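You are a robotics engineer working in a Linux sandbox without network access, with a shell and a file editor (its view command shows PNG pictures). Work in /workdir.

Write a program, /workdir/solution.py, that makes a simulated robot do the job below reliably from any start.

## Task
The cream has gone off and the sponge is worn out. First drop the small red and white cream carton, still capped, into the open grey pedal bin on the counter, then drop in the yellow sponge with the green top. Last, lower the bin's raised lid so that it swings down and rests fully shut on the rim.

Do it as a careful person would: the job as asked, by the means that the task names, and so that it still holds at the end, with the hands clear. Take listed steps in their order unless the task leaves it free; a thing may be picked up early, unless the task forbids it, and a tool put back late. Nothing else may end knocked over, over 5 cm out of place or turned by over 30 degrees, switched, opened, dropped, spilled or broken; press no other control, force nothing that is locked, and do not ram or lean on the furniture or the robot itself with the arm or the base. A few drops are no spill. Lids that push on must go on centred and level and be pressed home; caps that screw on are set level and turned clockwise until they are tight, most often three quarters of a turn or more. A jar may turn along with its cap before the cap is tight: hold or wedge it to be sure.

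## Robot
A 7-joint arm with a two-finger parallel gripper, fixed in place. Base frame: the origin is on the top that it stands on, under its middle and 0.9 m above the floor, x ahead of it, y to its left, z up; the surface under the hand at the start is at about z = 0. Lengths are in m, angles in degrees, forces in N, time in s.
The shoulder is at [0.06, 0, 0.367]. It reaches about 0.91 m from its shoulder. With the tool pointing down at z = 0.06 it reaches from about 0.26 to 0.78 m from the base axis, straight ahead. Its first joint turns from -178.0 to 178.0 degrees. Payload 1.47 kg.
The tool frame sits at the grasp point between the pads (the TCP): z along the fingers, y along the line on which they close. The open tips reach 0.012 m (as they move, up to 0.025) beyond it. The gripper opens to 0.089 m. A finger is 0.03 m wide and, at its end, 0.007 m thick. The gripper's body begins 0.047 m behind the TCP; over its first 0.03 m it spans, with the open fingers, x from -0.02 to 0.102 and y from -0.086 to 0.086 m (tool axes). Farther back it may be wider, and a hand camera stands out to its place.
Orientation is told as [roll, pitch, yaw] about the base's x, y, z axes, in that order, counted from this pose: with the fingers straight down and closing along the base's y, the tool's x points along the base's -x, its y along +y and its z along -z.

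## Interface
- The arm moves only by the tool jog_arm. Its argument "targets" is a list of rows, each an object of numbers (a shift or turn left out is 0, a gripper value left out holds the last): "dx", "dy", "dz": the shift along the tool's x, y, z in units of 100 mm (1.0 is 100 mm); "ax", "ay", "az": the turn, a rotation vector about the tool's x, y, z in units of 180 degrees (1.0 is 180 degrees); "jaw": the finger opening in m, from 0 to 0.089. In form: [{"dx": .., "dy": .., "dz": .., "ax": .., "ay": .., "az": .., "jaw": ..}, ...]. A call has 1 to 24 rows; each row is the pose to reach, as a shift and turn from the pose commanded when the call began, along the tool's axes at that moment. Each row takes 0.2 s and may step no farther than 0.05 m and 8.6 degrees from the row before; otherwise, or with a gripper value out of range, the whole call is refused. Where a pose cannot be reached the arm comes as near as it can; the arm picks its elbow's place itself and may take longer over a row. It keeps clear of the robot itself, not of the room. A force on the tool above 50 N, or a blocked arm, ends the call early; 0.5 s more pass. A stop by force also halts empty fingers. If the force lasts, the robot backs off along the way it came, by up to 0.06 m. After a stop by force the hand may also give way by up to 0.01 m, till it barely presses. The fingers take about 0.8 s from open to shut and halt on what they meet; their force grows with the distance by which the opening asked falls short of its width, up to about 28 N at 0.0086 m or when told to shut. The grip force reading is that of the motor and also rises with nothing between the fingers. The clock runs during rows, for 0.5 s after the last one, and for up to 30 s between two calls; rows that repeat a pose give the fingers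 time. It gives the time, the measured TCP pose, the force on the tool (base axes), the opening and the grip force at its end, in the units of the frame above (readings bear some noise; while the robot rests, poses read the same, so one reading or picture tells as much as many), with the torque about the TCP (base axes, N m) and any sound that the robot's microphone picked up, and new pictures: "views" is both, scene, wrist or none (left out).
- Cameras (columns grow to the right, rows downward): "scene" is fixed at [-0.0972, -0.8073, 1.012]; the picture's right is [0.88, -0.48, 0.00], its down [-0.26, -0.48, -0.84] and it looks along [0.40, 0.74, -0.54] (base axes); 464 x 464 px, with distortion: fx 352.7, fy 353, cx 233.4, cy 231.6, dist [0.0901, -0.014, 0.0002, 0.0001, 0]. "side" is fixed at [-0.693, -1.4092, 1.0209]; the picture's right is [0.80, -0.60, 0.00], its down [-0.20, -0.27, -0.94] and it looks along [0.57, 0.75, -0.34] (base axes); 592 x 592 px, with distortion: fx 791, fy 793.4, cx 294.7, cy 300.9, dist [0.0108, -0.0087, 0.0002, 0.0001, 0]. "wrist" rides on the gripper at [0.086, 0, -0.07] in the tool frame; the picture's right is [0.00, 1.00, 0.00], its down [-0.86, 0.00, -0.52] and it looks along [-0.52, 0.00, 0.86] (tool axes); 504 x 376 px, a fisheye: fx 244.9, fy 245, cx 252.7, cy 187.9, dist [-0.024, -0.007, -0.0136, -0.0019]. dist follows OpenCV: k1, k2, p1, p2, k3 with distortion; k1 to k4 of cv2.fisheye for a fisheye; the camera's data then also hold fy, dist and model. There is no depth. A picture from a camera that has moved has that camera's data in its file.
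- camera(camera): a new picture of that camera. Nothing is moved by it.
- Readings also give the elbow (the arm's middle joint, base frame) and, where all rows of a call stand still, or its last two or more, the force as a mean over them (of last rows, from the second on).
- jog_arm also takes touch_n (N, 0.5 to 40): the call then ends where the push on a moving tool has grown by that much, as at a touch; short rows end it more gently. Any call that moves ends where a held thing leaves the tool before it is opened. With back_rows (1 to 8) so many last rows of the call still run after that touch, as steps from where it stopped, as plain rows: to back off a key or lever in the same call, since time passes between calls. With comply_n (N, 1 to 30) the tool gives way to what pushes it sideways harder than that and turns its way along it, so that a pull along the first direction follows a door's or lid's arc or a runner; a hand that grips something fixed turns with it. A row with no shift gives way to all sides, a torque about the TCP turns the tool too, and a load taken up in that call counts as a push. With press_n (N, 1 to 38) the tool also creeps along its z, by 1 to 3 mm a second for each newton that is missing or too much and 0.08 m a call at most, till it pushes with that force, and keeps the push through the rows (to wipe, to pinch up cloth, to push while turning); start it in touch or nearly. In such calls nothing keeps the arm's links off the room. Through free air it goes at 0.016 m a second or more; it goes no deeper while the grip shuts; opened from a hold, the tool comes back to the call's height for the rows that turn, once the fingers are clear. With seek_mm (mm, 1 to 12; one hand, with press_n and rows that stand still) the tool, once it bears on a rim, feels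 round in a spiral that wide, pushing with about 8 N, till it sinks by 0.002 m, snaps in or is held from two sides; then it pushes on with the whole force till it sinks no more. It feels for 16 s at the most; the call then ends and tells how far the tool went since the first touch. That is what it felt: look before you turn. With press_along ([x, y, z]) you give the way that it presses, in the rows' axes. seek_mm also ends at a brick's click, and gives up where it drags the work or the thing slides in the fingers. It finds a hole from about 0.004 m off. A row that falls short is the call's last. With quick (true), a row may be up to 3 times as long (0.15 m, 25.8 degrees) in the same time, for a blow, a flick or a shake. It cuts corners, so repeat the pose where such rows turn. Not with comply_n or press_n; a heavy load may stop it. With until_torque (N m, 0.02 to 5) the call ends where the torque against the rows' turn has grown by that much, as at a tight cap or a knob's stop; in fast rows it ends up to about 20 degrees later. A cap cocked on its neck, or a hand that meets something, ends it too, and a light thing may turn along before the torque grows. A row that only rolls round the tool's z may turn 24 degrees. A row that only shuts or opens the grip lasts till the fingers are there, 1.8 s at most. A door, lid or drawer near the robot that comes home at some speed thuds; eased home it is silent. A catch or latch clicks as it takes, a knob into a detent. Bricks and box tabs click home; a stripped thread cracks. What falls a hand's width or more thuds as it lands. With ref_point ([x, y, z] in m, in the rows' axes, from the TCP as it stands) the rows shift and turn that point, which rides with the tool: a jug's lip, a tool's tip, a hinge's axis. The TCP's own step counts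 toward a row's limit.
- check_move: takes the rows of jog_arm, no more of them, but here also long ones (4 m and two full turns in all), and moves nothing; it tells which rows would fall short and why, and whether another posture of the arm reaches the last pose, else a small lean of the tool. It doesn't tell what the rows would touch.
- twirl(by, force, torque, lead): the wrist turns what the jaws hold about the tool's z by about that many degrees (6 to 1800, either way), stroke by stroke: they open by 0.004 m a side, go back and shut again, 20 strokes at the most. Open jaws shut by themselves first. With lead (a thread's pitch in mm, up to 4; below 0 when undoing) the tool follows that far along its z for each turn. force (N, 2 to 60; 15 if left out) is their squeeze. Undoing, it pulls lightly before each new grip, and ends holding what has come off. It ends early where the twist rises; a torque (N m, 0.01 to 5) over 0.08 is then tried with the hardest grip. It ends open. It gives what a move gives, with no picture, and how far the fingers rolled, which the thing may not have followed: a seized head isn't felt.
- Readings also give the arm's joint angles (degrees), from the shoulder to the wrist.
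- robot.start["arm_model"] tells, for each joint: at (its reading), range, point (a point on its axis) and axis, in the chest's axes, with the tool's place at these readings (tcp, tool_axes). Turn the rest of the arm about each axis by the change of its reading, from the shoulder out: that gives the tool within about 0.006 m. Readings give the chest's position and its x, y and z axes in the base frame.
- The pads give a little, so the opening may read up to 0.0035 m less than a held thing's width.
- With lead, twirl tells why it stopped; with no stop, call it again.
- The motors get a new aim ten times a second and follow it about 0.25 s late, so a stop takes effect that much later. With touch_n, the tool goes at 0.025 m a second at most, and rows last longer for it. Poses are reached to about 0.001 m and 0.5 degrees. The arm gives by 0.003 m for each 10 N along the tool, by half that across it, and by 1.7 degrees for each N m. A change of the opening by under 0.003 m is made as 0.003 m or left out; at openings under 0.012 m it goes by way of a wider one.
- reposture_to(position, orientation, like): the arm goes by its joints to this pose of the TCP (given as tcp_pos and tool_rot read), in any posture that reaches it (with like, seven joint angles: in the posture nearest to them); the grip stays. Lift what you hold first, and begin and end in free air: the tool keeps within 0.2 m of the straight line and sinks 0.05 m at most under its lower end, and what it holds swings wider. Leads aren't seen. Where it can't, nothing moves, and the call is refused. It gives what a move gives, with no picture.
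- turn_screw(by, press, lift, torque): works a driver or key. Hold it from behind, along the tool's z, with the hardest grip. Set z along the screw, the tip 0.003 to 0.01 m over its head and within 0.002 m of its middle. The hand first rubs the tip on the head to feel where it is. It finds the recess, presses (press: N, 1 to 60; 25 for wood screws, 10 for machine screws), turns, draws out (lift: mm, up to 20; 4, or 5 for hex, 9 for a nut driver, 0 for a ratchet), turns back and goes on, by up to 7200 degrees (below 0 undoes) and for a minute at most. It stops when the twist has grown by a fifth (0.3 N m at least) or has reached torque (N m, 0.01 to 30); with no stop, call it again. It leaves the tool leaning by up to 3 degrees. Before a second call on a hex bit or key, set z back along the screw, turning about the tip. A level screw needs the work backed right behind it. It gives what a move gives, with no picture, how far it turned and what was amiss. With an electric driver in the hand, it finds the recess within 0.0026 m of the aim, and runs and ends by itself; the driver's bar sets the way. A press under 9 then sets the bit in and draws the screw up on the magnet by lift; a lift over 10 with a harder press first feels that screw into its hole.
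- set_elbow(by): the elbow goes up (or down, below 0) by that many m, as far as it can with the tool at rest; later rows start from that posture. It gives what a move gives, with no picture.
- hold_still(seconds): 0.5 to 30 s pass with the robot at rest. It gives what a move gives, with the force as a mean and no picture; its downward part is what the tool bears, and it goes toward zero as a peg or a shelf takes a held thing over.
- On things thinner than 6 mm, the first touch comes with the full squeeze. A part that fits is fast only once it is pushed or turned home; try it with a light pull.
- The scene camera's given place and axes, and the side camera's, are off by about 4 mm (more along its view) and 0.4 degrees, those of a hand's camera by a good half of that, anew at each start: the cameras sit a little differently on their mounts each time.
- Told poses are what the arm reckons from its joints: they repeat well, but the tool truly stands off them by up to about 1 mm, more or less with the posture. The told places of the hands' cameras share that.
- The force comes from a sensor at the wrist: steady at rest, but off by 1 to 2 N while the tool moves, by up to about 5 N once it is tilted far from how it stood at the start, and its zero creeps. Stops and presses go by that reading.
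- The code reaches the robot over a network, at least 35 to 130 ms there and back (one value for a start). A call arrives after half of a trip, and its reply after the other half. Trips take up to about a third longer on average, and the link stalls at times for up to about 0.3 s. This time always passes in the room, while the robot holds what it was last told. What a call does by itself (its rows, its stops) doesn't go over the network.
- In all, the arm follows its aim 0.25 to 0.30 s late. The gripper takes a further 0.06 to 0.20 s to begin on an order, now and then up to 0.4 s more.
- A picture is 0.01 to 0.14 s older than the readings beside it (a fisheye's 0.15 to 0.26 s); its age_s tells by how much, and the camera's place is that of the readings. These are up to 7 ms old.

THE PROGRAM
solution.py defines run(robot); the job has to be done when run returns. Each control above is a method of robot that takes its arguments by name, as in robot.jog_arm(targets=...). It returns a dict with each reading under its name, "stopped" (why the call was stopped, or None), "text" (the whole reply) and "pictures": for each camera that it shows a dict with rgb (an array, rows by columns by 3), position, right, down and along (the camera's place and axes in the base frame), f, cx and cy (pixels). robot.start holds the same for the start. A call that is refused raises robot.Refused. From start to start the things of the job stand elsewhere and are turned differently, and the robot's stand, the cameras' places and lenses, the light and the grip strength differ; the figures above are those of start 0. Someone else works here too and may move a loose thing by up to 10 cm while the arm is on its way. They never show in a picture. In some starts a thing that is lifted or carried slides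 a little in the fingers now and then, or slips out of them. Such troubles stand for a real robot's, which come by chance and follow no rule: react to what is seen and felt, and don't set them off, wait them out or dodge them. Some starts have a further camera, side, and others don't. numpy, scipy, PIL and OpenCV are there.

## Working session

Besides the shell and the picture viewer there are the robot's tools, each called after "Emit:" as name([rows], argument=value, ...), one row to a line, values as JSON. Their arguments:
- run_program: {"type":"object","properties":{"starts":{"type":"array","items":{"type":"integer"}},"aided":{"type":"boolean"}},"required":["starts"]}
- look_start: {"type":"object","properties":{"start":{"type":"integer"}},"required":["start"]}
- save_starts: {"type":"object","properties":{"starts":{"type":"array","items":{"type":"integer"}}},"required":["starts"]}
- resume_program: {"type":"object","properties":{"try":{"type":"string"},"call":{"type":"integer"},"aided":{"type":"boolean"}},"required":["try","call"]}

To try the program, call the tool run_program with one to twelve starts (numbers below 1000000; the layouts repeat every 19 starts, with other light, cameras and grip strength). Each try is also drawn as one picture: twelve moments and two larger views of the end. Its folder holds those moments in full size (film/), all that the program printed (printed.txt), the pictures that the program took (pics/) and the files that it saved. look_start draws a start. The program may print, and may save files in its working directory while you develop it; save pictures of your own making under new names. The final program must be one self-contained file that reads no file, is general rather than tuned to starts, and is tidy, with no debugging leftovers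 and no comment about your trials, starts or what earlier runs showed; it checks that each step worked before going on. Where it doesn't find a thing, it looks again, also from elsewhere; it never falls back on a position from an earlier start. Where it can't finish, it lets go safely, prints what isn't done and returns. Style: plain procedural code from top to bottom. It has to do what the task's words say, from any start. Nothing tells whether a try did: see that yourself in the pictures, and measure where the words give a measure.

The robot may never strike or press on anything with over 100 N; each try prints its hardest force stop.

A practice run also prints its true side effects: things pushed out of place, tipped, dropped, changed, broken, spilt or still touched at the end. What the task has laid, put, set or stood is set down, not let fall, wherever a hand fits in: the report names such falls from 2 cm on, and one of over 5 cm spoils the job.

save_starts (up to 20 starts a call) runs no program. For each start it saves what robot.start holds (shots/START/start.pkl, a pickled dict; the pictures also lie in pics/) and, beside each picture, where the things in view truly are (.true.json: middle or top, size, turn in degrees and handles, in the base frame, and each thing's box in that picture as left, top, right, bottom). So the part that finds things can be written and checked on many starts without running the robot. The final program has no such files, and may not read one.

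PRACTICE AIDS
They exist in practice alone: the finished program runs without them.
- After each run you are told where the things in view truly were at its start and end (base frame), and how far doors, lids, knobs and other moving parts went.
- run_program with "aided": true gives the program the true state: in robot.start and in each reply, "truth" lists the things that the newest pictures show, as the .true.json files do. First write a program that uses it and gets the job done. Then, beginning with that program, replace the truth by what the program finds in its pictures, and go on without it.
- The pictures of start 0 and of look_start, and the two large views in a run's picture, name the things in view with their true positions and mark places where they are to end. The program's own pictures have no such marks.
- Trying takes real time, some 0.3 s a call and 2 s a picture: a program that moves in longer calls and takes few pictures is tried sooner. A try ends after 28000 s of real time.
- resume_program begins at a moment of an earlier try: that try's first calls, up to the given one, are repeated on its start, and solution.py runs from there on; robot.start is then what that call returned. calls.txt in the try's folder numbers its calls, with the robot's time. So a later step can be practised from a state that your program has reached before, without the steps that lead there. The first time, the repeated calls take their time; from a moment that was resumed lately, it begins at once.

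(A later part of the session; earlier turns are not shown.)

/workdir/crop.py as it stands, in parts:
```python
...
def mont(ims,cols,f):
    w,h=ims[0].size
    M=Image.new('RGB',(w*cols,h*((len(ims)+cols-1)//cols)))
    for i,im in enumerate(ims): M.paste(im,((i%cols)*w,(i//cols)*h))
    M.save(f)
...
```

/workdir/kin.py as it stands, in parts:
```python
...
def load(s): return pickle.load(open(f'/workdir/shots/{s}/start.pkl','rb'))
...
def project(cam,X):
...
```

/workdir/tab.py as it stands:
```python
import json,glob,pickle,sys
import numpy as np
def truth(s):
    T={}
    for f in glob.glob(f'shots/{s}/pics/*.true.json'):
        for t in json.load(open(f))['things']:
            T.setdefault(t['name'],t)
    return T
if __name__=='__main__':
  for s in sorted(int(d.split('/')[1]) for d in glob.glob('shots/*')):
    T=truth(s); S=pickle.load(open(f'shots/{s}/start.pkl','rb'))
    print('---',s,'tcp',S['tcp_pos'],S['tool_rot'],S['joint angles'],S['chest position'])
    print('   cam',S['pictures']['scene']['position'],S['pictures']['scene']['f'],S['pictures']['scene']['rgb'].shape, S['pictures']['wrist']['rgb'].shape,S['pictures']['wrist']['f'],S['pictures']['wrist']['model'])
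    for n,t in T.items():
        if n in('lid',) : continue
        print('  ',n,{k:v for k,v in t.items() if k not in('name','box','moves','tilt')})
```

View /workdir/pics/c.png

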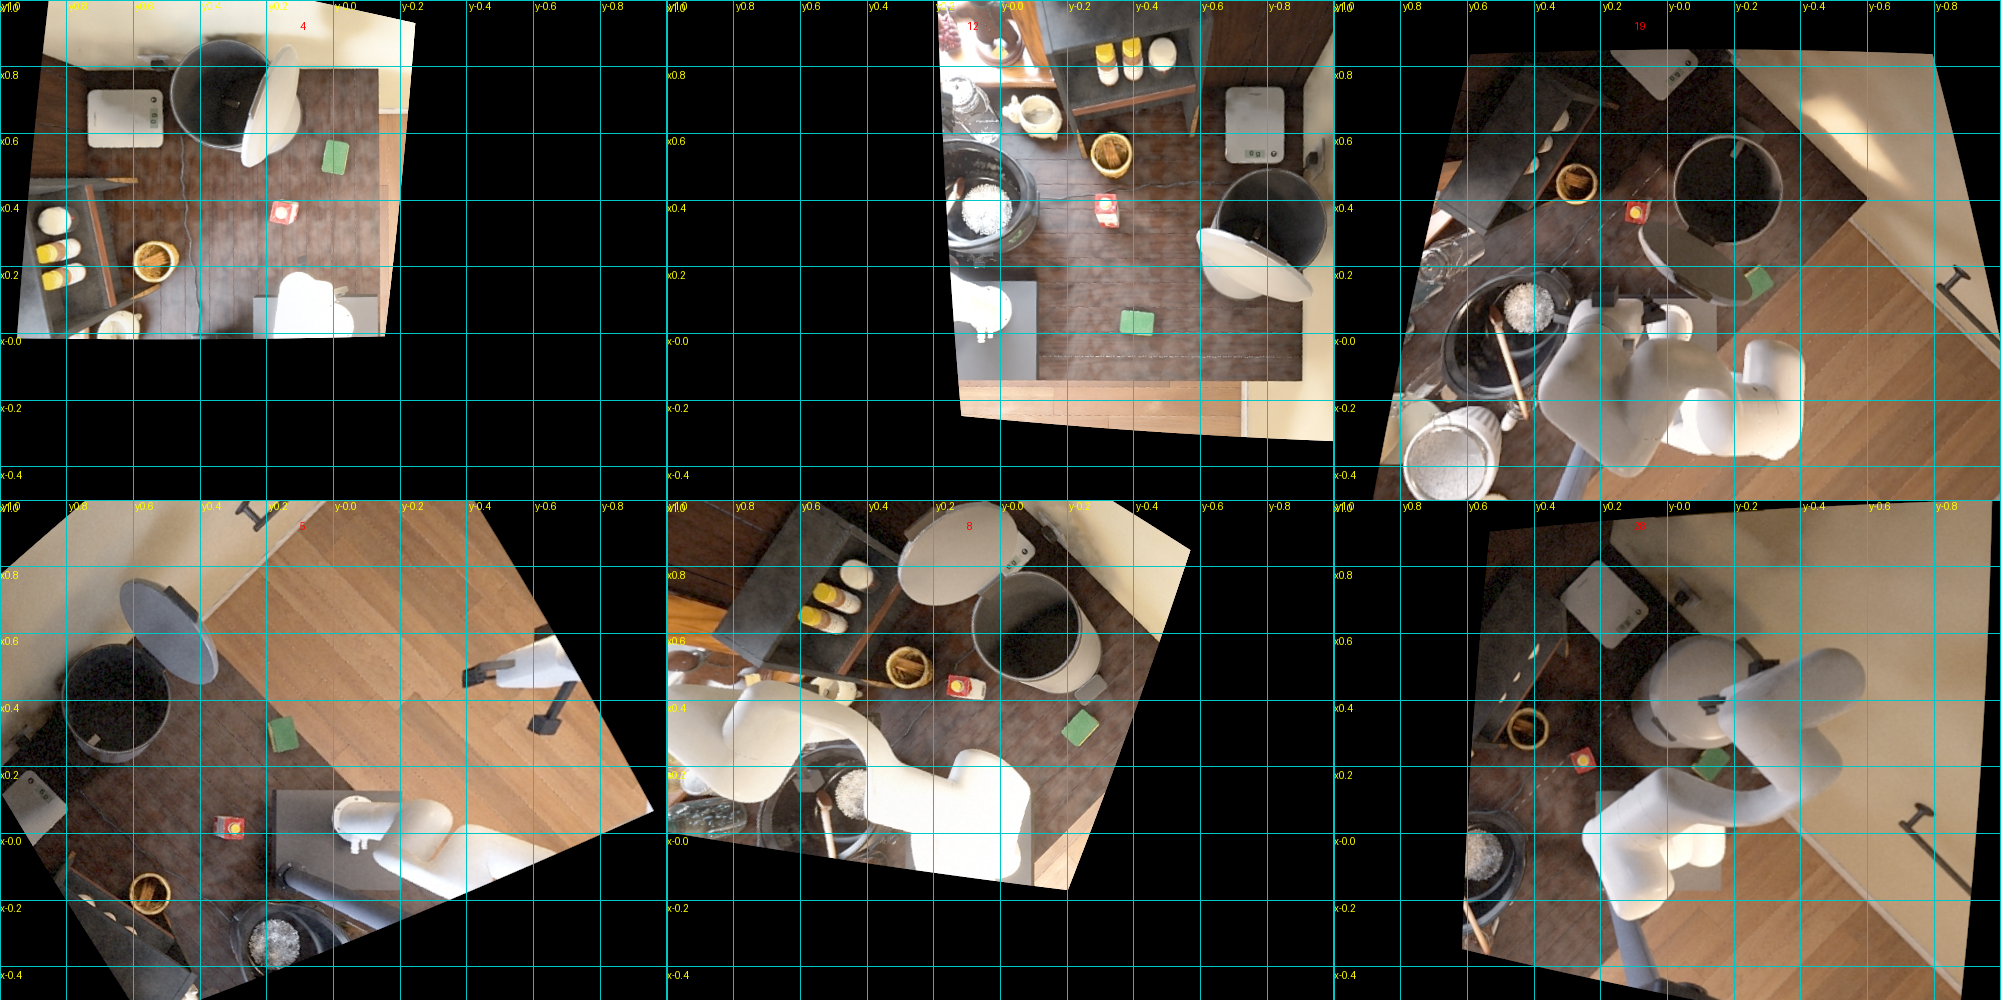

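```bash
cd /workdir; cat > arm.py <<'E'
import numpy as np
from scipy.spatial.transform import Rotation as Rot
DOWN=np.diag([-1.,1,-1])
PTS=np.array([[.06,0,.367],[.06,0,.367],[.06,0,.66],[.1125,0,.66],[.035,0,1.0025],[.035,0,1.0025],[-.041,0,1.0995]])
AX=np.array([[0,0,1.],[0,1,0],[0,0,1],[0,1,0],[0,0,1],[0,1,0],[0,0,1]])
TCP0=np.array([-.041,0,1.2493]); R00=np.diag([-1.,-1,1])
LIM=np.radians([[-175.0, 175.0], [-116.0, 118.0], [-175.0, 175.0], [-3.0, 181.0], [-175.0, 175.0], [-95.0, 178.0], [-175.0, 175.0]])
def frames(q):
    q=np.atleast_2d(q); n=len(q)
    R=np.tile(np.eye(3),(n,1,1)); p=np.tile(PTS[0],(n,1)); Rs=[];ps=[]
    for j in range(7):
        if j: p=p+R@(PTS[j]-PTS[j-1])
        R=R@Rot.from_rotvec(q[:,j,None]*AX[j]).as_matrix()
        Rs.append(R);ps.append(p)
    Rs.append(R@R00); ps.append(p+R@(TCP0-PTS[6]))
    return np.stack(Rs,1),np.stack(ps,1)
def ik(p,R,q,it=60):
    q=np.array(np.atleast_2d(q))
    for _ in range(it):
        Rs,ps=frames(q)
        e=np.c_[p-ps[:,7],0.3*Rot.from_matrix(R@Rs[:,7].transpose(0,2,1)).as_rotvec()]
        a=np.einsum('njab,jb->nja',Rs[:,:7],AX)
        J=np.concatenate([np.cross(a,ps[:,7:]-ps[:,:7]),0.3*a],2)
        d=(J@np.linalg.solve(J.transpose(0,2,1)@J+1e-4*np.eye(6),e[...,None]))[...,0]
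        d*=np.minimum(1,.4/(np.abs(d).max(1,keepdims=True)+1e-9))
        q=np.clip(q+d,LIM[:,0],LIM[:,1])
    return q,np.linalg.norm(e,axis=1)
def rpy(R): return Rot.from_matrix(R@DOWN.T).as_euler('xyz',degrees=True)
def unrpy(a): return Rot.from_euler('xyz',a,degrees=True).as_matrix()@DOWN
E
python3 - <<'E'
import sys; sys.path.insert(0,'/workdir')
from arm import *; from kin import load
for s in (0,4):
    S=load(s); R,p=frames(np.radians(S['joint angles'])); print(p[0,7],rpy(R[0,7]),S['tcp_pos'],S['tool_rot'],p[0,3],S['elbow'])
E
cat arm.py > solution.py; cat >> solution.py <<'E'
import pickle,time
def run(robot):
    rng=np.random.default_rng(1)
    np.set_printoptions(precision=2,suppress=True,linewidth=200)
    q=np.radians(robot.start['joint angles']); out=[]
    print([m for m in dir(robot) if not m.startswith('_')])
    for i in range(26):
        while True:
            p=np.array([rng.uniform(.25,.45),rng.uniform(-.15,.2),rng.uniform(.5,.75)])
            R=unrpy([rng.uniform(-70,70),rng.uniform(-80,10),0])@Rot.from_rotvec([0,0,rng.uniform(-3,3)]).as_matrix()
            qq,e=ik(p,R,q+rng.normal(0,.7,7))
            Rs,ps=frames(np.linspace(q,qq[0],12))
            if e[0]<1e-4 and ps[:,3:,2].min()>.45 and ps[:,3:,1].min()>-.25 and ps[:,3:,0].max()<.55 and ps[:,3:,0].min()>-.03: break
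        t=time.time()
        try:
            r=robot.reposture_to(position=p.tolist(),orientation=rpy(R).tolist(),like=np.degrees(qq[0]).tolist())
        except robot.Refused as ex:
            print('refused',ex); continue
        print(i,'t',r['time_s'],'dq',np.degrees(np.abs(qq[0]-q).max()).round(),'err',np.array(r['joint angles'])-np.degrees(qq[0]),1000*(np.array(r['tcp_pos'])-p),r['stopped'],round(time.time()-t,1))
        if i==0: print(r['text'])
        q=np.radians(r['joint angles'])
        pics={}
        for c in ('scene','side'):
            rr=robot.camera(camera=c); pics.update(rr['pictures'])
        if i==0: print(rr['text'],rr.keys())
        out.append((q,pics))
    pickle.dump(out,open('poses.pkl','wb'))
E
```

```text
[0.32217813 0.05072512 0.58911231] [ 0.05131017  0.03457767 -0.14194169] [0.3222, 0.051, 0.5892] [0.0, 0.0, -0.1] [ 0.12940782 -0.19745936  0.57865445] [0.1288, -0.197, 0.5791]
[0.1490817  0.02393269 0.1879282 ] [  -2.99393088  -20.49306461 -161.46254284] [0.1493, 0.0239, 0.188] [-3.0, -20.5, -161.4] [-0.1608241  -0.02803072  0.56462653] [-0.161, -0.028, 0.5651]
```

Emit:
run_program(starts=[6], aided=true)

```text
start 6: the simulator could not run this start; take another
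```

Emit:
run_program(starts=[1], aided=true)

```text
start 1: the simulator could not run this start; take another
```

```bash
cd /workdir; ls -la . ; ls -la tries runs 2>/dev/null | head; python3 -c "import solution; print('ok')"; free -m; uptime
```

```text
total 52
drwxr-xr-x  6 agent agent 4096 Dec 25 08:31 .
drwxr-xr-x 22 root  root  4096 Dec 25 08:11 ..
-rw-r--r--  1 agent agent 1523 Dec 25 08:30 arm.py
-rw-r--r--  1 agent agent 1312 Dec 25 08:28 crop.py
-rw-r--r--  1 agent agent 1325 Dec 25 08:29 kin.py
-rw-r--r--  1 agent agent  905 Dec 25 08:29 ortho.py
drwxr-xr-x  2 agent agent 4096 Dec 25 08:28 pics
drwxr-xr-x  4 agent agent 4096 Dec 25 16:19 runs
drwxr-xr-x 42 agent agent 4096 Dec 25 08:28 shots
-rw-r--r--  1 agent agent 2987 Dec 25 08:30 solution.py
drwxr-xr-x  3 agent agent 4096 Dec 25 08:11 start0
-rw-r--r--  1 agent agent  841 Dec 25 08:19 tab.py
-rw-r--r--  1 agent agent  539 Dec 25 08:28 tab2.py
runs:
total 16
drwxr-xr-x 4 agent agent 4096 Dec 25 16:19 .
drwxr-xr-x 6 agent agent 4096 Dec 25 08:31 ..
drwxr-xr-x 4 agent agent 4096 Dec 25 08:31 003_start6
drwxr-xr-x 4 agent agent 4096 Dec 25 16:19 004_start1
ok
               total        used        free      shared  buff/cache   available
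Mem:            3984         281        3750          13         151        3703
Swap:              0           0           0
 00:13:15 up 16:01,  0 users,  load average: 0.00, 0.23, 0.62
```

```bash
cd /workdir; find runs -type f | head; timeout 60 python3 - <<'E'
from arm import *; from kin import load
for s in (6,1):
    R,p=frames(np.radians(load(s)['joint angles'])); ps=p
    print(s,'start pose itself passes my filter?',ps[:,3:,2].min()>.45, ps[:,3:,1].min()>-.25, ps[:,3:,0].max()<.55, ps[:,3:,0].min()>-.03, p[0,3])
E
```

```text
runs/004_start1/.link/call56
runs/004_start1/.link/call29
runs/004_start1/.link/call13
runs/004_start1/.link/call44
runs/004_start1/.link/answer6
runs/004_start1/.link/answer54
runs/004_start1/.link/call11
runs/004_start1/.link/answer3
runs/004_start1/.link/call1
runs/004_start1/.link/call47
6 start pose itself passes my filter? True True True True [ 0.00365015 -0.15962606  0.6118458 ]
1 start pose itself passes my filter? True True True True [ 0.0147707  -0.17575442  0.60294479]
```

```bash
cd /workdir; for d in runs/*; do echo $d; ls -a $d; ls -la --time-style=full-iso -tr $d/.link | sed -n '2,4p'; ls -la --time-style=full-iso -tr $d/.link | tail -4; ls $d/pics | wc -l; done; cat runs/*/printed.txt 2>/dev/null | head -60
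```

```text
runs/003_start6
.
..
.link
pics
printed.txt
solution.py
-rw-r--r-- 1 agent agent 1327 1970-01-01 00:00:00.000000000 +0000 answer3
-rw-r--r-- 1 agent agent 1329 1970-01-01 00:00:00.000000000 +0000 answer2
-rw-r--r-- 1 agent agent 2070 1970-01-01 00:00:00.000000000 +0000 answer1
-rw-r--r-- 1 agent agent   62 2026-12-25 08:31:28.039398212 +0000 call2
-rw-r--r-- 1 agent agent   61 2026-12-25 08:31:30.448629145 +0000 call3
-rw-r--r-- 1 agent agent    4 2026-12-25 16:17:53.330444547 +0000 end
drwxr-xr-x 2 agent agent 4096 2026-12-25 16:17:53.330444547 +0000 .
10
runs/004_start1
.
..
.link
pics
printed.txt
solution.py
-rw-r--r-- 1 agent agent  780 1970-01-01 00:00:00.000000000 +0000 answer9
-rw-r--r-- 1 agent agent 1525 1970-01-01 00:00:00.000000000 +0000 answer8
-rw-r--r-- 1 agent agent  778 1970-01-01 00:00:00.000000000 +0000 answer7
-rw-r--r-- 1 agent agent   62 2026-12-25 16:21:27.410621552 +0000 call56
-rw-r--r-- 1 agent agent   61 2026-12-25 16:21:28.844843600 +0000 call57
-rw-r--r-- 1 agent agent    4 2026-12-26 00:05:58.231412475 +0000 end
drwxr-xr-x 2 agent agent 4096 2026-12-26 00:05:58.231412475 +0000 .
78
['Refused', 'start']
0 t 8.4 dq 92.0 err [-134.21   42.9    40.95    1.54  173.23 -252.14   96.8 ] [-0.31  0.01 -0.36] None 12.9
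time_s: 8.4
tcp_pos: [0.2854, -0.0113, 0.5011]
tool_rot: [-15.9, 49.8, 115.2]
ft_force: [1.0, 1.2, 1.4]
wrist_torque: [0.0, 0.22, -0.14]
finger_gap: 0.0888
gripper_force: 0.1
joint angles: [19.1, -38.3, 20.3, 134.6, 140.2, -75.7, -78.2]
elbow: [-0.081, -0.0301, 0.628]
chest position: [-0.0, 0.0001, 0.367]
chest axes: [[1.0, 0.0, 0.0], [0.0, 1.0, 0.0], [0.0, 0.0, 1.0]]
taken dict_keys(['stopped', 'text', 'taken', 'truth', 'pictures'])
['Refused', 'start']
refused it found no way there; nothing moved
1 t 2.8 dq 77.0 err [ 0.24 -0.02 -0.08 -0.03 -0.16 -0.08  0.2 ] [ 0.49  0.36 -0.02] None 2.6
2 t 5.1 dq 67.0 err [-0.55 -0.01  0.23 -0.08  0.28 -0.16 -0.25] [-0.34 -0.12  0.03] None 2.2
3 t 6.5 dq 20.0 err [-4.58  0.36  1.78  0.14  1.69 -1.49 -0.99] [-0.27 -0.13  0.34] None 1.4
4 t 12.3 dq 240.0 err [-1.49 -0.16  1.3   0.3   0.17 -0.39 -0.  ] [-0.46 -0.61  0.32] None 5.6
5 t 17.5 dq 216.0 err [-2.25  0.04  1.92  0.25  0.32 -0.77 -0.14] [-0.17  0.49  0.33] None 4.8
6 t 19.7 dq 65.0 err [-0.09  0.4  -0.07 -0.37  0.1   0.27 -0.45] [ 0.42 -0.55  0.28] None 2.2
7 t 25.0 dq 213.0 err [ 2.1  -1.22 -0.26  0.04 -1.46 -1.92  0.13] [-0.39  0.2   0.05] None 5.4
8 t 27.4 dq 65.0 err [ 16.9  -11.14   5.23   1.5   -8.95  -5.64  15.89] [-0.22 -0.41 -0.39] None 2.2
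refused it found no way there; nothing moved
10 t 29.2 dq 41.0 err [-3.46  1.28  0.51 -0.55  1.63  1.41 -1.86] [0.15 0.3  0.06] None 1.6
refused it found no way there; nothing moved
12 t 32.6 dq 117.0 err [-4.1   0.7   1.87  0.06  1.24  1.8  -0.7 ] [-0.34 -0.14 -0.62] None 3.5
13 t 34.5 dq 46.0 err [ 1.78 -0.21  0.03  0.51 -0.37 -1.53  0.59] [-0.27 -0.16 -0.33] None 2.1
14 t 37.2 dq 79.0 err [ 1.35 -0.67 -0.37  0.17 -0.21 -0.9   0.8 ] [ 0.07 -0.63 -0.07] None 2.9
15 t 39.6 dq 64.0 err [ 3.14 -1.74  0.67  0.57 -1.12 -2.55  2.06] [ 0.4  -0.11 -0.25] None 2.4
16 t 41.3 dq 51.0 err [ 39.11 -18.73  23.41   1.26 -32.8  -38.6    5.96] [-0.01  0.59 -0.54] None 5.3
17 t 43.2 dq 79.0 err [ 41.26 -27.85  19.88   8.32 -19.15 -35.6   32.8 ] [-0.02  0.46  0.3 ] None 2.0
18 t 53.4 dq 114.0 err [ -62.21  -88.7   129.96  -25.61 -239.99 -221.3   163.6 ] [-0.53 -0.35  0.05] None 10.4
19 t 57.4 dq 155.0 err [ 4.06  1.39 -2.33 -0.29 -1.78  1.6   0.48] [ 0.02 -0.27 -0.01] None 4.5
20 t 62.0 dq 124.0 err [136.41  32.78  19.92  27.3   57.74 192.26 -89.48] [ 0.1  -0.28 -0.07] None 4.7
```

```bash
cd /workdir; ls runs/004_start1/pics | head -6; cat > replay.py <<'E'
from arm import *; from kin import load
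import re,pickle,json,glob
from PIL import Image
lines=[l for l in open('runs/004_start1/printed.txt') if l[0].isdigit() or l.startswith('refused')]
rng=np.random.default_rng(1); q=np.radians(load(1)['joint angles']); out=[]
pf=sorted(glob.glob('runs/004_start1/pics/*.json')); k=0
for i,l in enumerate(lines):
    for _ in range(3000):
        p=np.array([rng.uniform(.25,.45),rng.uniform(-.15,.2),rng.uniform(.5,.75)])
        R=unrpy([rng.uniform(-70,70),rng.uniform(-80,10),0])@Rot.from_rotvec([0,0,rng.uniform(-3,3)]).as_matrix()
        qq,e=ik(p,R,q+rng.normal(0,.7,7))
        Rs,ps=frames(np.linspace(q,qq[0],12))
        if e[0]<1e-4 and ps[:,3:,2].min()>.45 and ps[:,3:,1].min()>-.25 and ps[:,3:,0].max()<.55 and ps[:,3:,0].min()>-.03: break
    if l.startswith('ref'): print(i,'refused',np.degrees(qq[0]).round()); continue
    err=np.array(re.search(r'err \[(.*?)\]',l).group(1).split(),float)
    q=np.radians((np.degrees(qq[0])+err).round(1)); print(i,np.degrees(qq[0]).round(),np.abs(err).max(),frames(q)[1][0,3].round(2))
    cams=[]
    for f in pf[k:k+2]:
        c={a:(np.array(b) if isinstance(b,list) else b) for a,b in json.load(open(f)).items()}; c['rgb']=np.array(Image.open(f[:-4]+'png').convert('RGB')); cams.append(c)
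    k+=2; out.append((q,cams))
pickle.dump(out,open('poses.pkl','wb'))
E
timeout 200 python3 replay.py
cat > ov.py <<'E'
from arm import *; from kin import *; import pickle
from PIL import Image, ImageDraw
from crop import mont
out=pickle.load(open('poses.pkl','rb')); ims=[]
for q,cams in [out[i] for i in (0,3,5,8,11,13)]:
    c=cams[0]; im=Image.fromarray((255*(c['rgb']/255.)**.7).astype('uint8')); d=ImageDraw.Draw(im)
    uv,_=project(c,frames(q)[1][0]); d.line([tuple(u) for u in uv],fill=(255,0,0)); ims.append(im)
mont(ims,3,'pics/c.png')
E
python3 ov.py
```

```text
000_scene.json
000_scene.png
000_side.json
000_side.png
000_wrist.json
000_wrist.png
0 refused [ 153.  -81.  -21.  133.  -33.  176. -175.]
1 [ 36. -30. -30.  78.  24. 113. -73.] 0.24 [-0.01 -0.09  0.64]
2 [  61.  -26.   -6.   80.  -41.  137. -141.] 0.55 [ 0.02 -0.07  0.65]
3 [  76.  -22.  -15.   64.  -61.  154. -132.] 4.58 [ 0.05 -0.06  0.66]
4 [ 67. -17. -18. 118. -61. 107. 107.] 1.49 [ 0.06 -0.04  0.66]
5 [  42.  -22.  -16.  124.  -58.  111. -109.] 2.25 [ 0.02 -0.05  0.66]
6 [  57.  -26.  -39.   87.   -4.  117. -174.] 0.45 [ 0.04 -0.09  0.65]
7 [  61.   54. -139.  116.   89.  139.   38.] 2.1 [0.18 0.17 0.58]
8 [  88.   65. -144.   91.   23.  128.   13.] 16.9 [0.04 0.22 0.57]
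9 refused [  92.   76. -166.  103.   38.  132.   64.]
10 [ 116.   32. -142.   75.   36.  128.   69.] 3.46 [0.04 0.13 0.63]
11 refused [  77.   42. -161.  111.   96.  140.    6.]
12 [ 109.   27. -162.   93.   69.  145.  -50.] 4.1 [0.05 0.09 0.65]
13 [  87.   73. -167.  125.   69.  139.  -97.] 1.78 [0.08 0.26 0.5 ]
14 [  77.   41. -145.  106.   60.  152. -175.] 1.35 [0.12 0.15 0.62]
15 [  69.   70. -148.  110.   51.  130. -110.] 3.14 [0.17 0.23 0.52]
16 [  34.   83. -166.   98.  101.  178.  -77.] 39.11 [0.16 0.23 0.53]
17 [  30.   69. -150.   80.   67.  171. -150.] 41.26 [0.15 0.14 0.61]
18 [  49.   70. -153.  132.  128.  148.   -3.] 239.99 [ 0.01 -0.01  0.66]
19 [-63. -20.  41.  97. -99. -83.   6.] 4.06 [0.06 0.06 0.66]
20 [-121.  -73.    4.   88. -123.  -91.  131.] 192.26 [-0.09 -0.02  0.62]
```

View /workdir/pics/c.png

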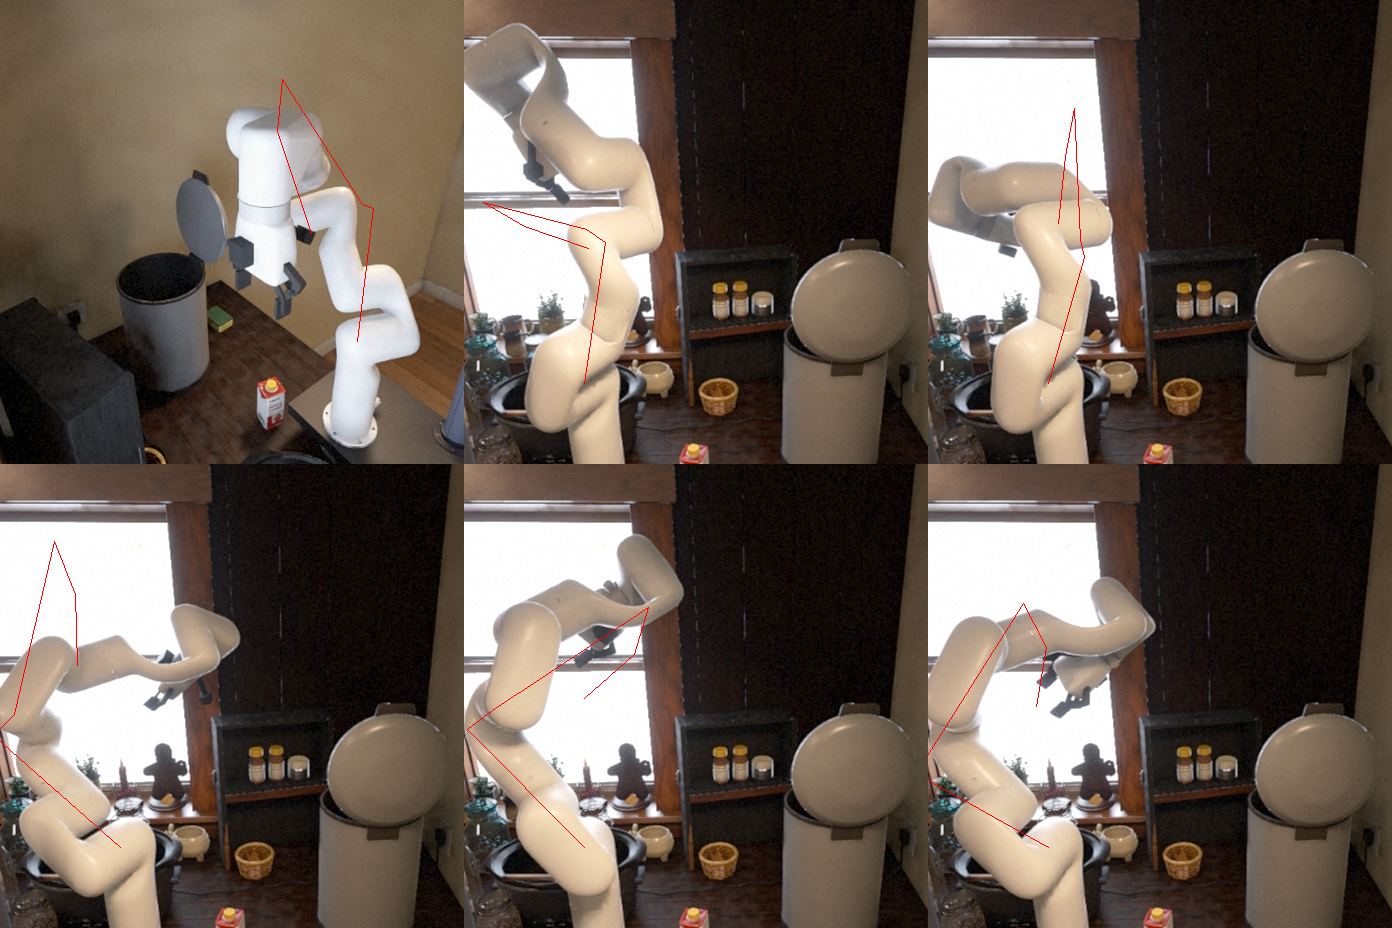

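```bash
cd /workdir; sed -i 's/; k=0$/; k=3/' replay.py; timeout 200 python3 replay.py >/dev/null; cat > carve.py <<'E'
from arm import *; from kin import *; import pickle,glob
from PIL import Image, ImageDraw
from crop import mont
out=pickle.load(open('poses.pkl','rb')); views=[]
for ci in (0,1):
    st=np.array([c[ci]['rgb'] for q,c in out]).astype('f4'); st=np.array([cv2.GaussianBlur(s,(0,0),.8) for s in st]); bg=np.median(st,0)
    for (q,c),s in zip(out,st):
        g=s.mean(2); same=np.abs(s-bg).max(2)<14
        notarm=(g<50)|(same&((g>245)|(g<110)))|((s[...,2]<.55*s[...,0])&(g<130))
        views.append((q,c[ci],notarm))
for d in glob.glob('shots/*'):
    S=load(d.split('/')[1])
    for n in ('scene','side'):
        if n in S['pictures']:
            c=S['pictures'][n]; s=cv2.GaussianBlur(c['rgb'].astype('f4'),(0,0),.8); g=s.mean(2)
            views.append((np.radians(S['joint angles']),c,(g<35)|((s[...,2]<.5*s[...,0])&(g<130))))
box={0:((-.1,.1),(-.17,.17),(-.2,.08)),1:((-.1,.1),(-.17,.17),(-.08,.22)),2:((-.1,.14),(-.17,.17),(-.14,.08)),3:((-.16,.08),(-.17,.17),(-.08,.2)),4:((-.1,.1),(-.17,.17),(-.2,.08)),5:((-.15,.08),(-.15,.15),(-.08,.1)),7:((-.13,.13),(-.12,.12),(-.2,.02))}
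ims=[];res=.005
for j,b in box.items():
    ax=[np.arange(a,c,res) for a,c in b]; G=np.stack(np.meshgrid(*ax,indexing='ij'),-1); bad=np.zeros(G.shape[:3])
    for q,c,m in views:
        R,p=frames(q); uv,ok=project(c,G@R[0,j].T+p[0,j]); u=np.round(uv).astype(int)
        ok&=(u>=0).all(-1)&(u[...,0]<m.shape[1])&(u[...,1]<m.shape[0]); u[~ok]=0
        bad+=ok&m[u[...,1],u[...,0]]
    V=bad<=2
    for a,(h,v) in ((0,(1,2)),(1,(0,2))):
        I=V.sum(a).T[::-1]; I=np.clip(I*6+60*(I>0),0,255).astype('uint8')
        im=Image.new('RGB',(290,260)); im.paste(Image.fromarray(I).resize((I.shape[1]*4,I.shape[0]*4),0)); d=ImageDraw.Draw(im)
        for t in np.arange(-.2,.21,.05):
            x=(t-b[h][0])/res*4+2; y=(ax[v][-1]-t)/res*4+2; col=(255,0,0) if abs(t)<1e-6 else (0,120,120)
            d.line([(x,0),(x,999)],fill=col); d.line([(0,y),(999,y)],fill=col)
        d.text((2,2),f'frame{j} horiz {"xyz"[h]}',fill=(255,255,0)); ims.append(im)
mont(ims,6,'pics/c.png')
E
timeout 500 python3 carve.py
```

```text
(no output)
```

View /workdir/pics/c.png

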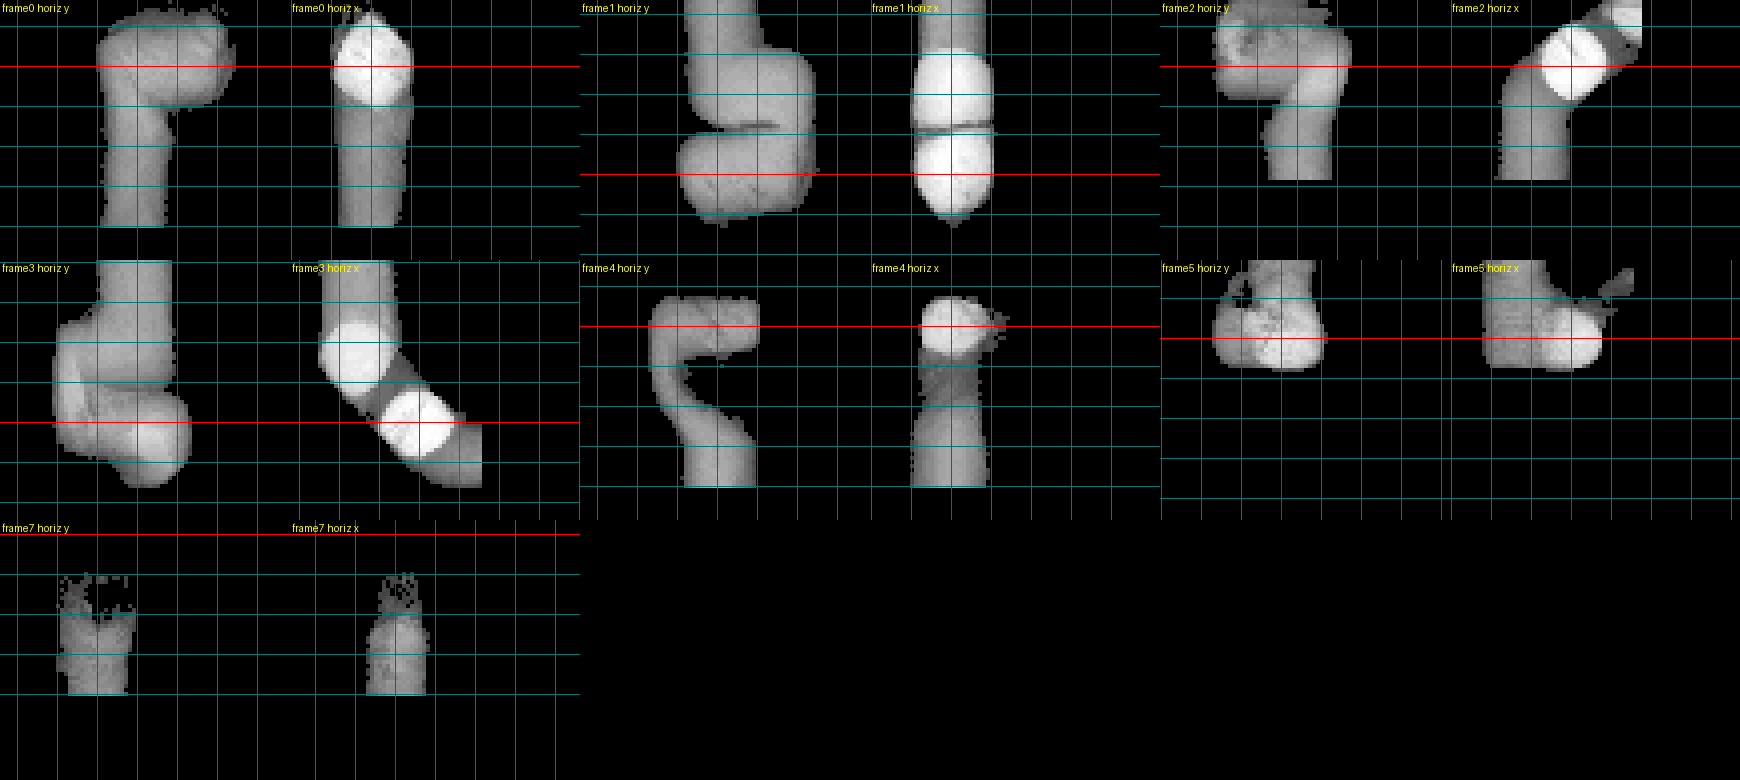

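```bash
cd /workdir; cat >> kin.py <<'E'
def ray(cam,uv):
    uv=np.asarray(uv,float).reshape(-1,1,2); K=np.array([[cam['f'],0,cam['cx']],[0,cam['fy'],cam['cy']],[0,0,1]])
    n=(cv2.fisheye.undistortPoints(uv,K,np.array(cam['dist'],float)) if cam['model']=='fisheye' else cv2.undistortPoints(uv,K,np.array(cam['dist'],float))).reshape(-1,2)
    d=n[:,:1]*cam['right']+n[:,1:]*cam['down']+cam['along']; return d/np.linalg.norm(d,axis=1)[:,None]
def tri(obs):
    A=np.zeros((3,3));b=np.zeros(3)
    for c,uv in obs:
        d=ray(c,uv)[0]; M=np.eye(3)-np.outer(d,d); A+=M; b+=M@c['position']
    return np.linalg.solve(A,b)
def onz(c,uv,z):
    d=ray(c,uv); return c['position']+d*((z-c['position'][2])/d[:,2])[:,None]
E
cat > t.py <<'E'
from kin import *
np.set_printoptions(precision=3,suppress=True)
P=lambda s,c:load(s)['pictures'][c]
k=592/464
print('mast foot',tri([(P(0,'side'),(88,441)),(P(0,'scene'),(88,320)),(P(9,'scene'),(809-464,1327-928)),(P(6,'scene'),(1198-928,795-464))]))
print('mast head',tri([(P(0,'side'),(79,118)),(P(0,'scene'),(40,89)),(P(9,'scene'),(855-464,1043-928)),(P(6,'scene'),(1197-928,618-464)),(P(7,'scene'),(1527-1392,553-464))]))
print('mast top',tri([(P(0,'side'),(55,108)),(P(9,'scene'),(898-464,1030-928)),(P(6,'scene'),(1213-928,610-464))]))
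print('plate',onz(P(0,'side'),[(75,458),(132,504),(244,464)],.1),onz(P(9,'scene'),[(718-464,1313-928),(823-464,1345-928)],.1))
# shelf corners, start 12 scene + 16/18 scene
print('shelf top fl',tri([(P(16,'scene'),(1065-928,652-464)),(P(12,'scene'),(1032-928,35))]))
E
python3 t.py
cat > t2.py <<'E'
from kin import *
from PIL import Image, ImageDraw
from crop import mont
ims=[]
for s,c in ((12,'scene'),(12,'side'),(31,'scene')):
    im=Image.fromarray((255*(load(s)['pictures'][c]['rgb']/255.)**.5).astype('uint8')).resize((650,650)); ims.append(im)
mont(ims,3,'pics/c.png')
E
python3 t2.py
```

```text
mast foot [-0.106  0.175  0.103]
mast head [-0.052  0.17   0.836]
mast top [-0.109  0.153  0.857]
plate [[-0.15   0.12   0.1  ]
 [-0.128 -0.119  0.1  ]
 [ 0.136 -0.129  0.1  ]] [[ 0.132  0.192  0.1  ]
 [-0.144  0.211  0.1  ]]
shelf top fl [ 0.637 -0.207  0.429]
```

View /workdir/pics/c.png

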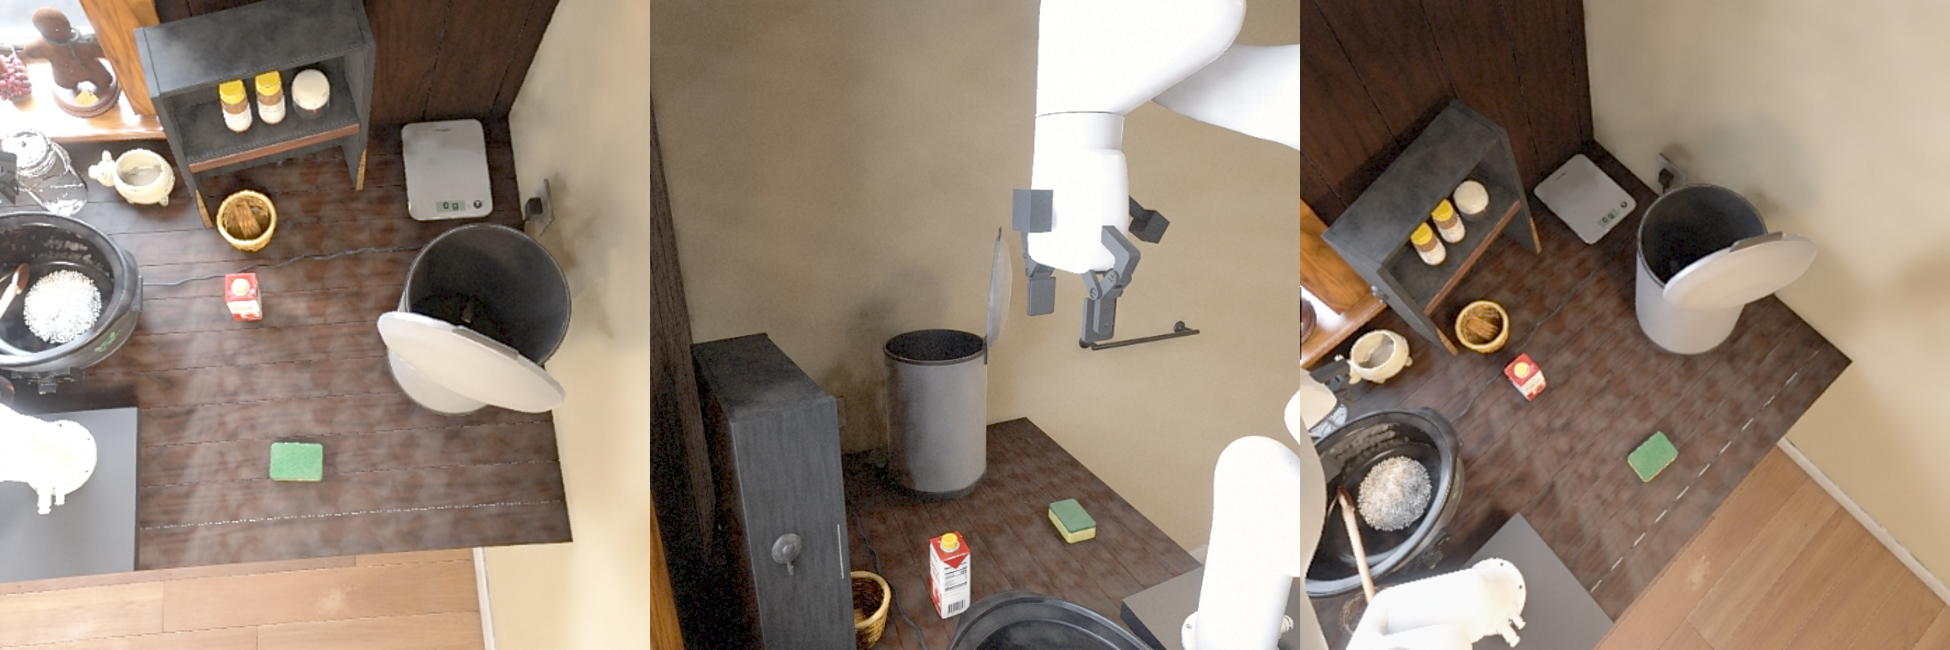

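```bash
cd /workdir; cat > t.py <<'E'
from kin import *
np.set_printoptions(precision=3,suppress=True)
A=load(12)['pictures']['scene'];B=load(12)['pictures']['side'];C=load(31)['pictures']['scene']
def T(a=None,b=None,c=None):
    o=[]
    if a:o.append((A,np.array(a)*464/650))
    if b:o.append((B,(np.array(b)-[650,0])*592/650))
    if c:o.append((C,(np.array(c)-[1300,0])*464/650))
    return tri(o)
O=T((572,541),(1027,417),(1852,361)); print('corner',O); O[2]=0
for n,v in dict(back=T((508,115),None,(1594,141)),tfl=T((155,92),(836,399),(1383,268)),tfr=T((376,41),(766,333),(1508,134)),tbl=T((134,30),None,(1322,236)),ffl=T((210,227),None,(1457,354)),ffr=T((360,190),None,(1540,252)),basket=T((247,220),(855,587),(1482,325))).items(): print(n,v-O)
z=lambda c,p,h:onz(c,np.array(p)*464/650,h)-O
print('scale',z(A,[(402,122),(482,120),(493,217),(410,221)],.02))
print('basket rim',z(A,[(217,220),(278,220)],.07))
for h in(.12,.16,.2): print('cooker',h,z(A,[(143,270),(20,213),(30,372),(130,320)],h)[:,:2].ravel(),z(C,[(163,480),(90,410),(60,590),(130,410)],h)[:,:2].ravel())
print('rail',T(None,(1180,328),None) if 0 else '')
E
python3 t.py
cat > t2.py <<'E'
from kin import *; import json,glob
from tab import truth
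for s in (0,1,2,4,10,13,17,18,15,25):
  for cn,c in load(s)['pictures'].items():
    im=c['rgb'].astype(float); T=truth(s); o=[]
    ca=np.array(T['heavy cream carton']['centre']); sp=np.array(T['sponge']['centre']); b=np.array(T['pedal bin']['centre'])
    d=c['position']-b; d[2]=0; d/=np.linalg.norm(d)
    for X in (ca+[0,0,.066],sp+[0,0,.016],b+d*.122,(ca+sp)/2*[1,1,0]):
        uv,ok=project(c,X); u=np.round(uv).astype(int)
        o.append(str(np.median(im[u[1]-1:u[1]+2,u[0]-1:u[0]+2].reshape(-1,3),0).astype(int)) if ok and (u>2).all() and u[0]<im.shape[1]-2 and u[1]<im.shape[0]-2 else '-')
    if cn!='side':print(s,cn,*o)
E
python3 t2.py
```

```text
corner [-0.143 -0.902 -0.009]
back [ 0.935 -0.037 -0.096]
tfl [0.666 0.649 0.457]
tfr [0.73  0.327 0.457]
tbl [0.786 0.682 0.448]
ffl [ 0.681  0.651 -0.038]
ffr [ 0.756  0.322 -0.057]
basket [0.644 0.564 0.079]
scale [[0.874 0.225 0.02 ]
 [0.866 0.055 0.02 ]
 [0.642 0.059 0.02 ]
 [0.645 0.23  0.02 ]]
basket rim [[0.651 0.621 0.07 ]
 [0.643 0.5   0.07 ]]
cooker 0.12 [0.535 0.754 0.664 0.982 0.355 0.95  0.439 0.777] [0.395 0.807 0.609 0.824 0.375 1.058 0.552 0.767]
cooker 0.16 [0.52  0.744 0.644 0.965 0.345 0.934 0.427 0.766] [0.385 0.802 0.592 0.819 0.365 1.045 0.537 0.764]
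cooker 0.2 [0.504 0.734 0.625 0.947 0.335 0.918 0.414 0.755] [0.375 0.798 0.574 0.814 0.356 1.032 0.521 0.76 ]
rail 
0 scene [93 66 22] [37 66 34] [74 60 43] [34 23 20]
0 wrist [130  98  17] [42 69 36] [74 73 78] [45 29 22]
1 scene [199 151  70] [35 47 25] [37 37 41] [37 24 16]
1 wrist [220 186  62] [29 49 27] [57 61 66] [34 21 14]
2 scene [220 181  29] [42 78 41] [25 22 24] [22 19 15]
2 wrist [219 148  22] [37 62 32] [92 72 57] [36 20 15]
4 scene [253 255 242] [ 92 154  88] [200 179 148] [91 57 44]
4 wrist - - - -
10 scene [128  75  28] [22 37 18] [56 42 32] [23 12  8]
10 wrist [254 171  21] [48 67 35] [84 74 75] [44 24 14]
13 scene [207 184  50] [35 66 37] [9 9 8] [40 29 20]
13 wrist [255 228  46] - [74 79 86] [50 34 24]
17 scene [188 138  68] [36 58 29] [88 70 53] [34 19 14]
17 wrist - [50 84 42] [132 106  82] [59 36 27]
18 scene [255 238 175] [100 144  87] [150 120  97] [69 37 28]
18 wrist [255 226  82] - [109  98  98] [73 41 28]
15 scene [216 167  66] [49 82 42] [18 13 10] [54 36 26]
15 wrist [235 174  32] - [78 69 62] [54 36 25]
25 scene [240 205  93] [49 63 38] [58 57 68] [38 22 16]
25 wrist [228 194  61] [36 52 29] [77 74 81] [34 21 14]
```

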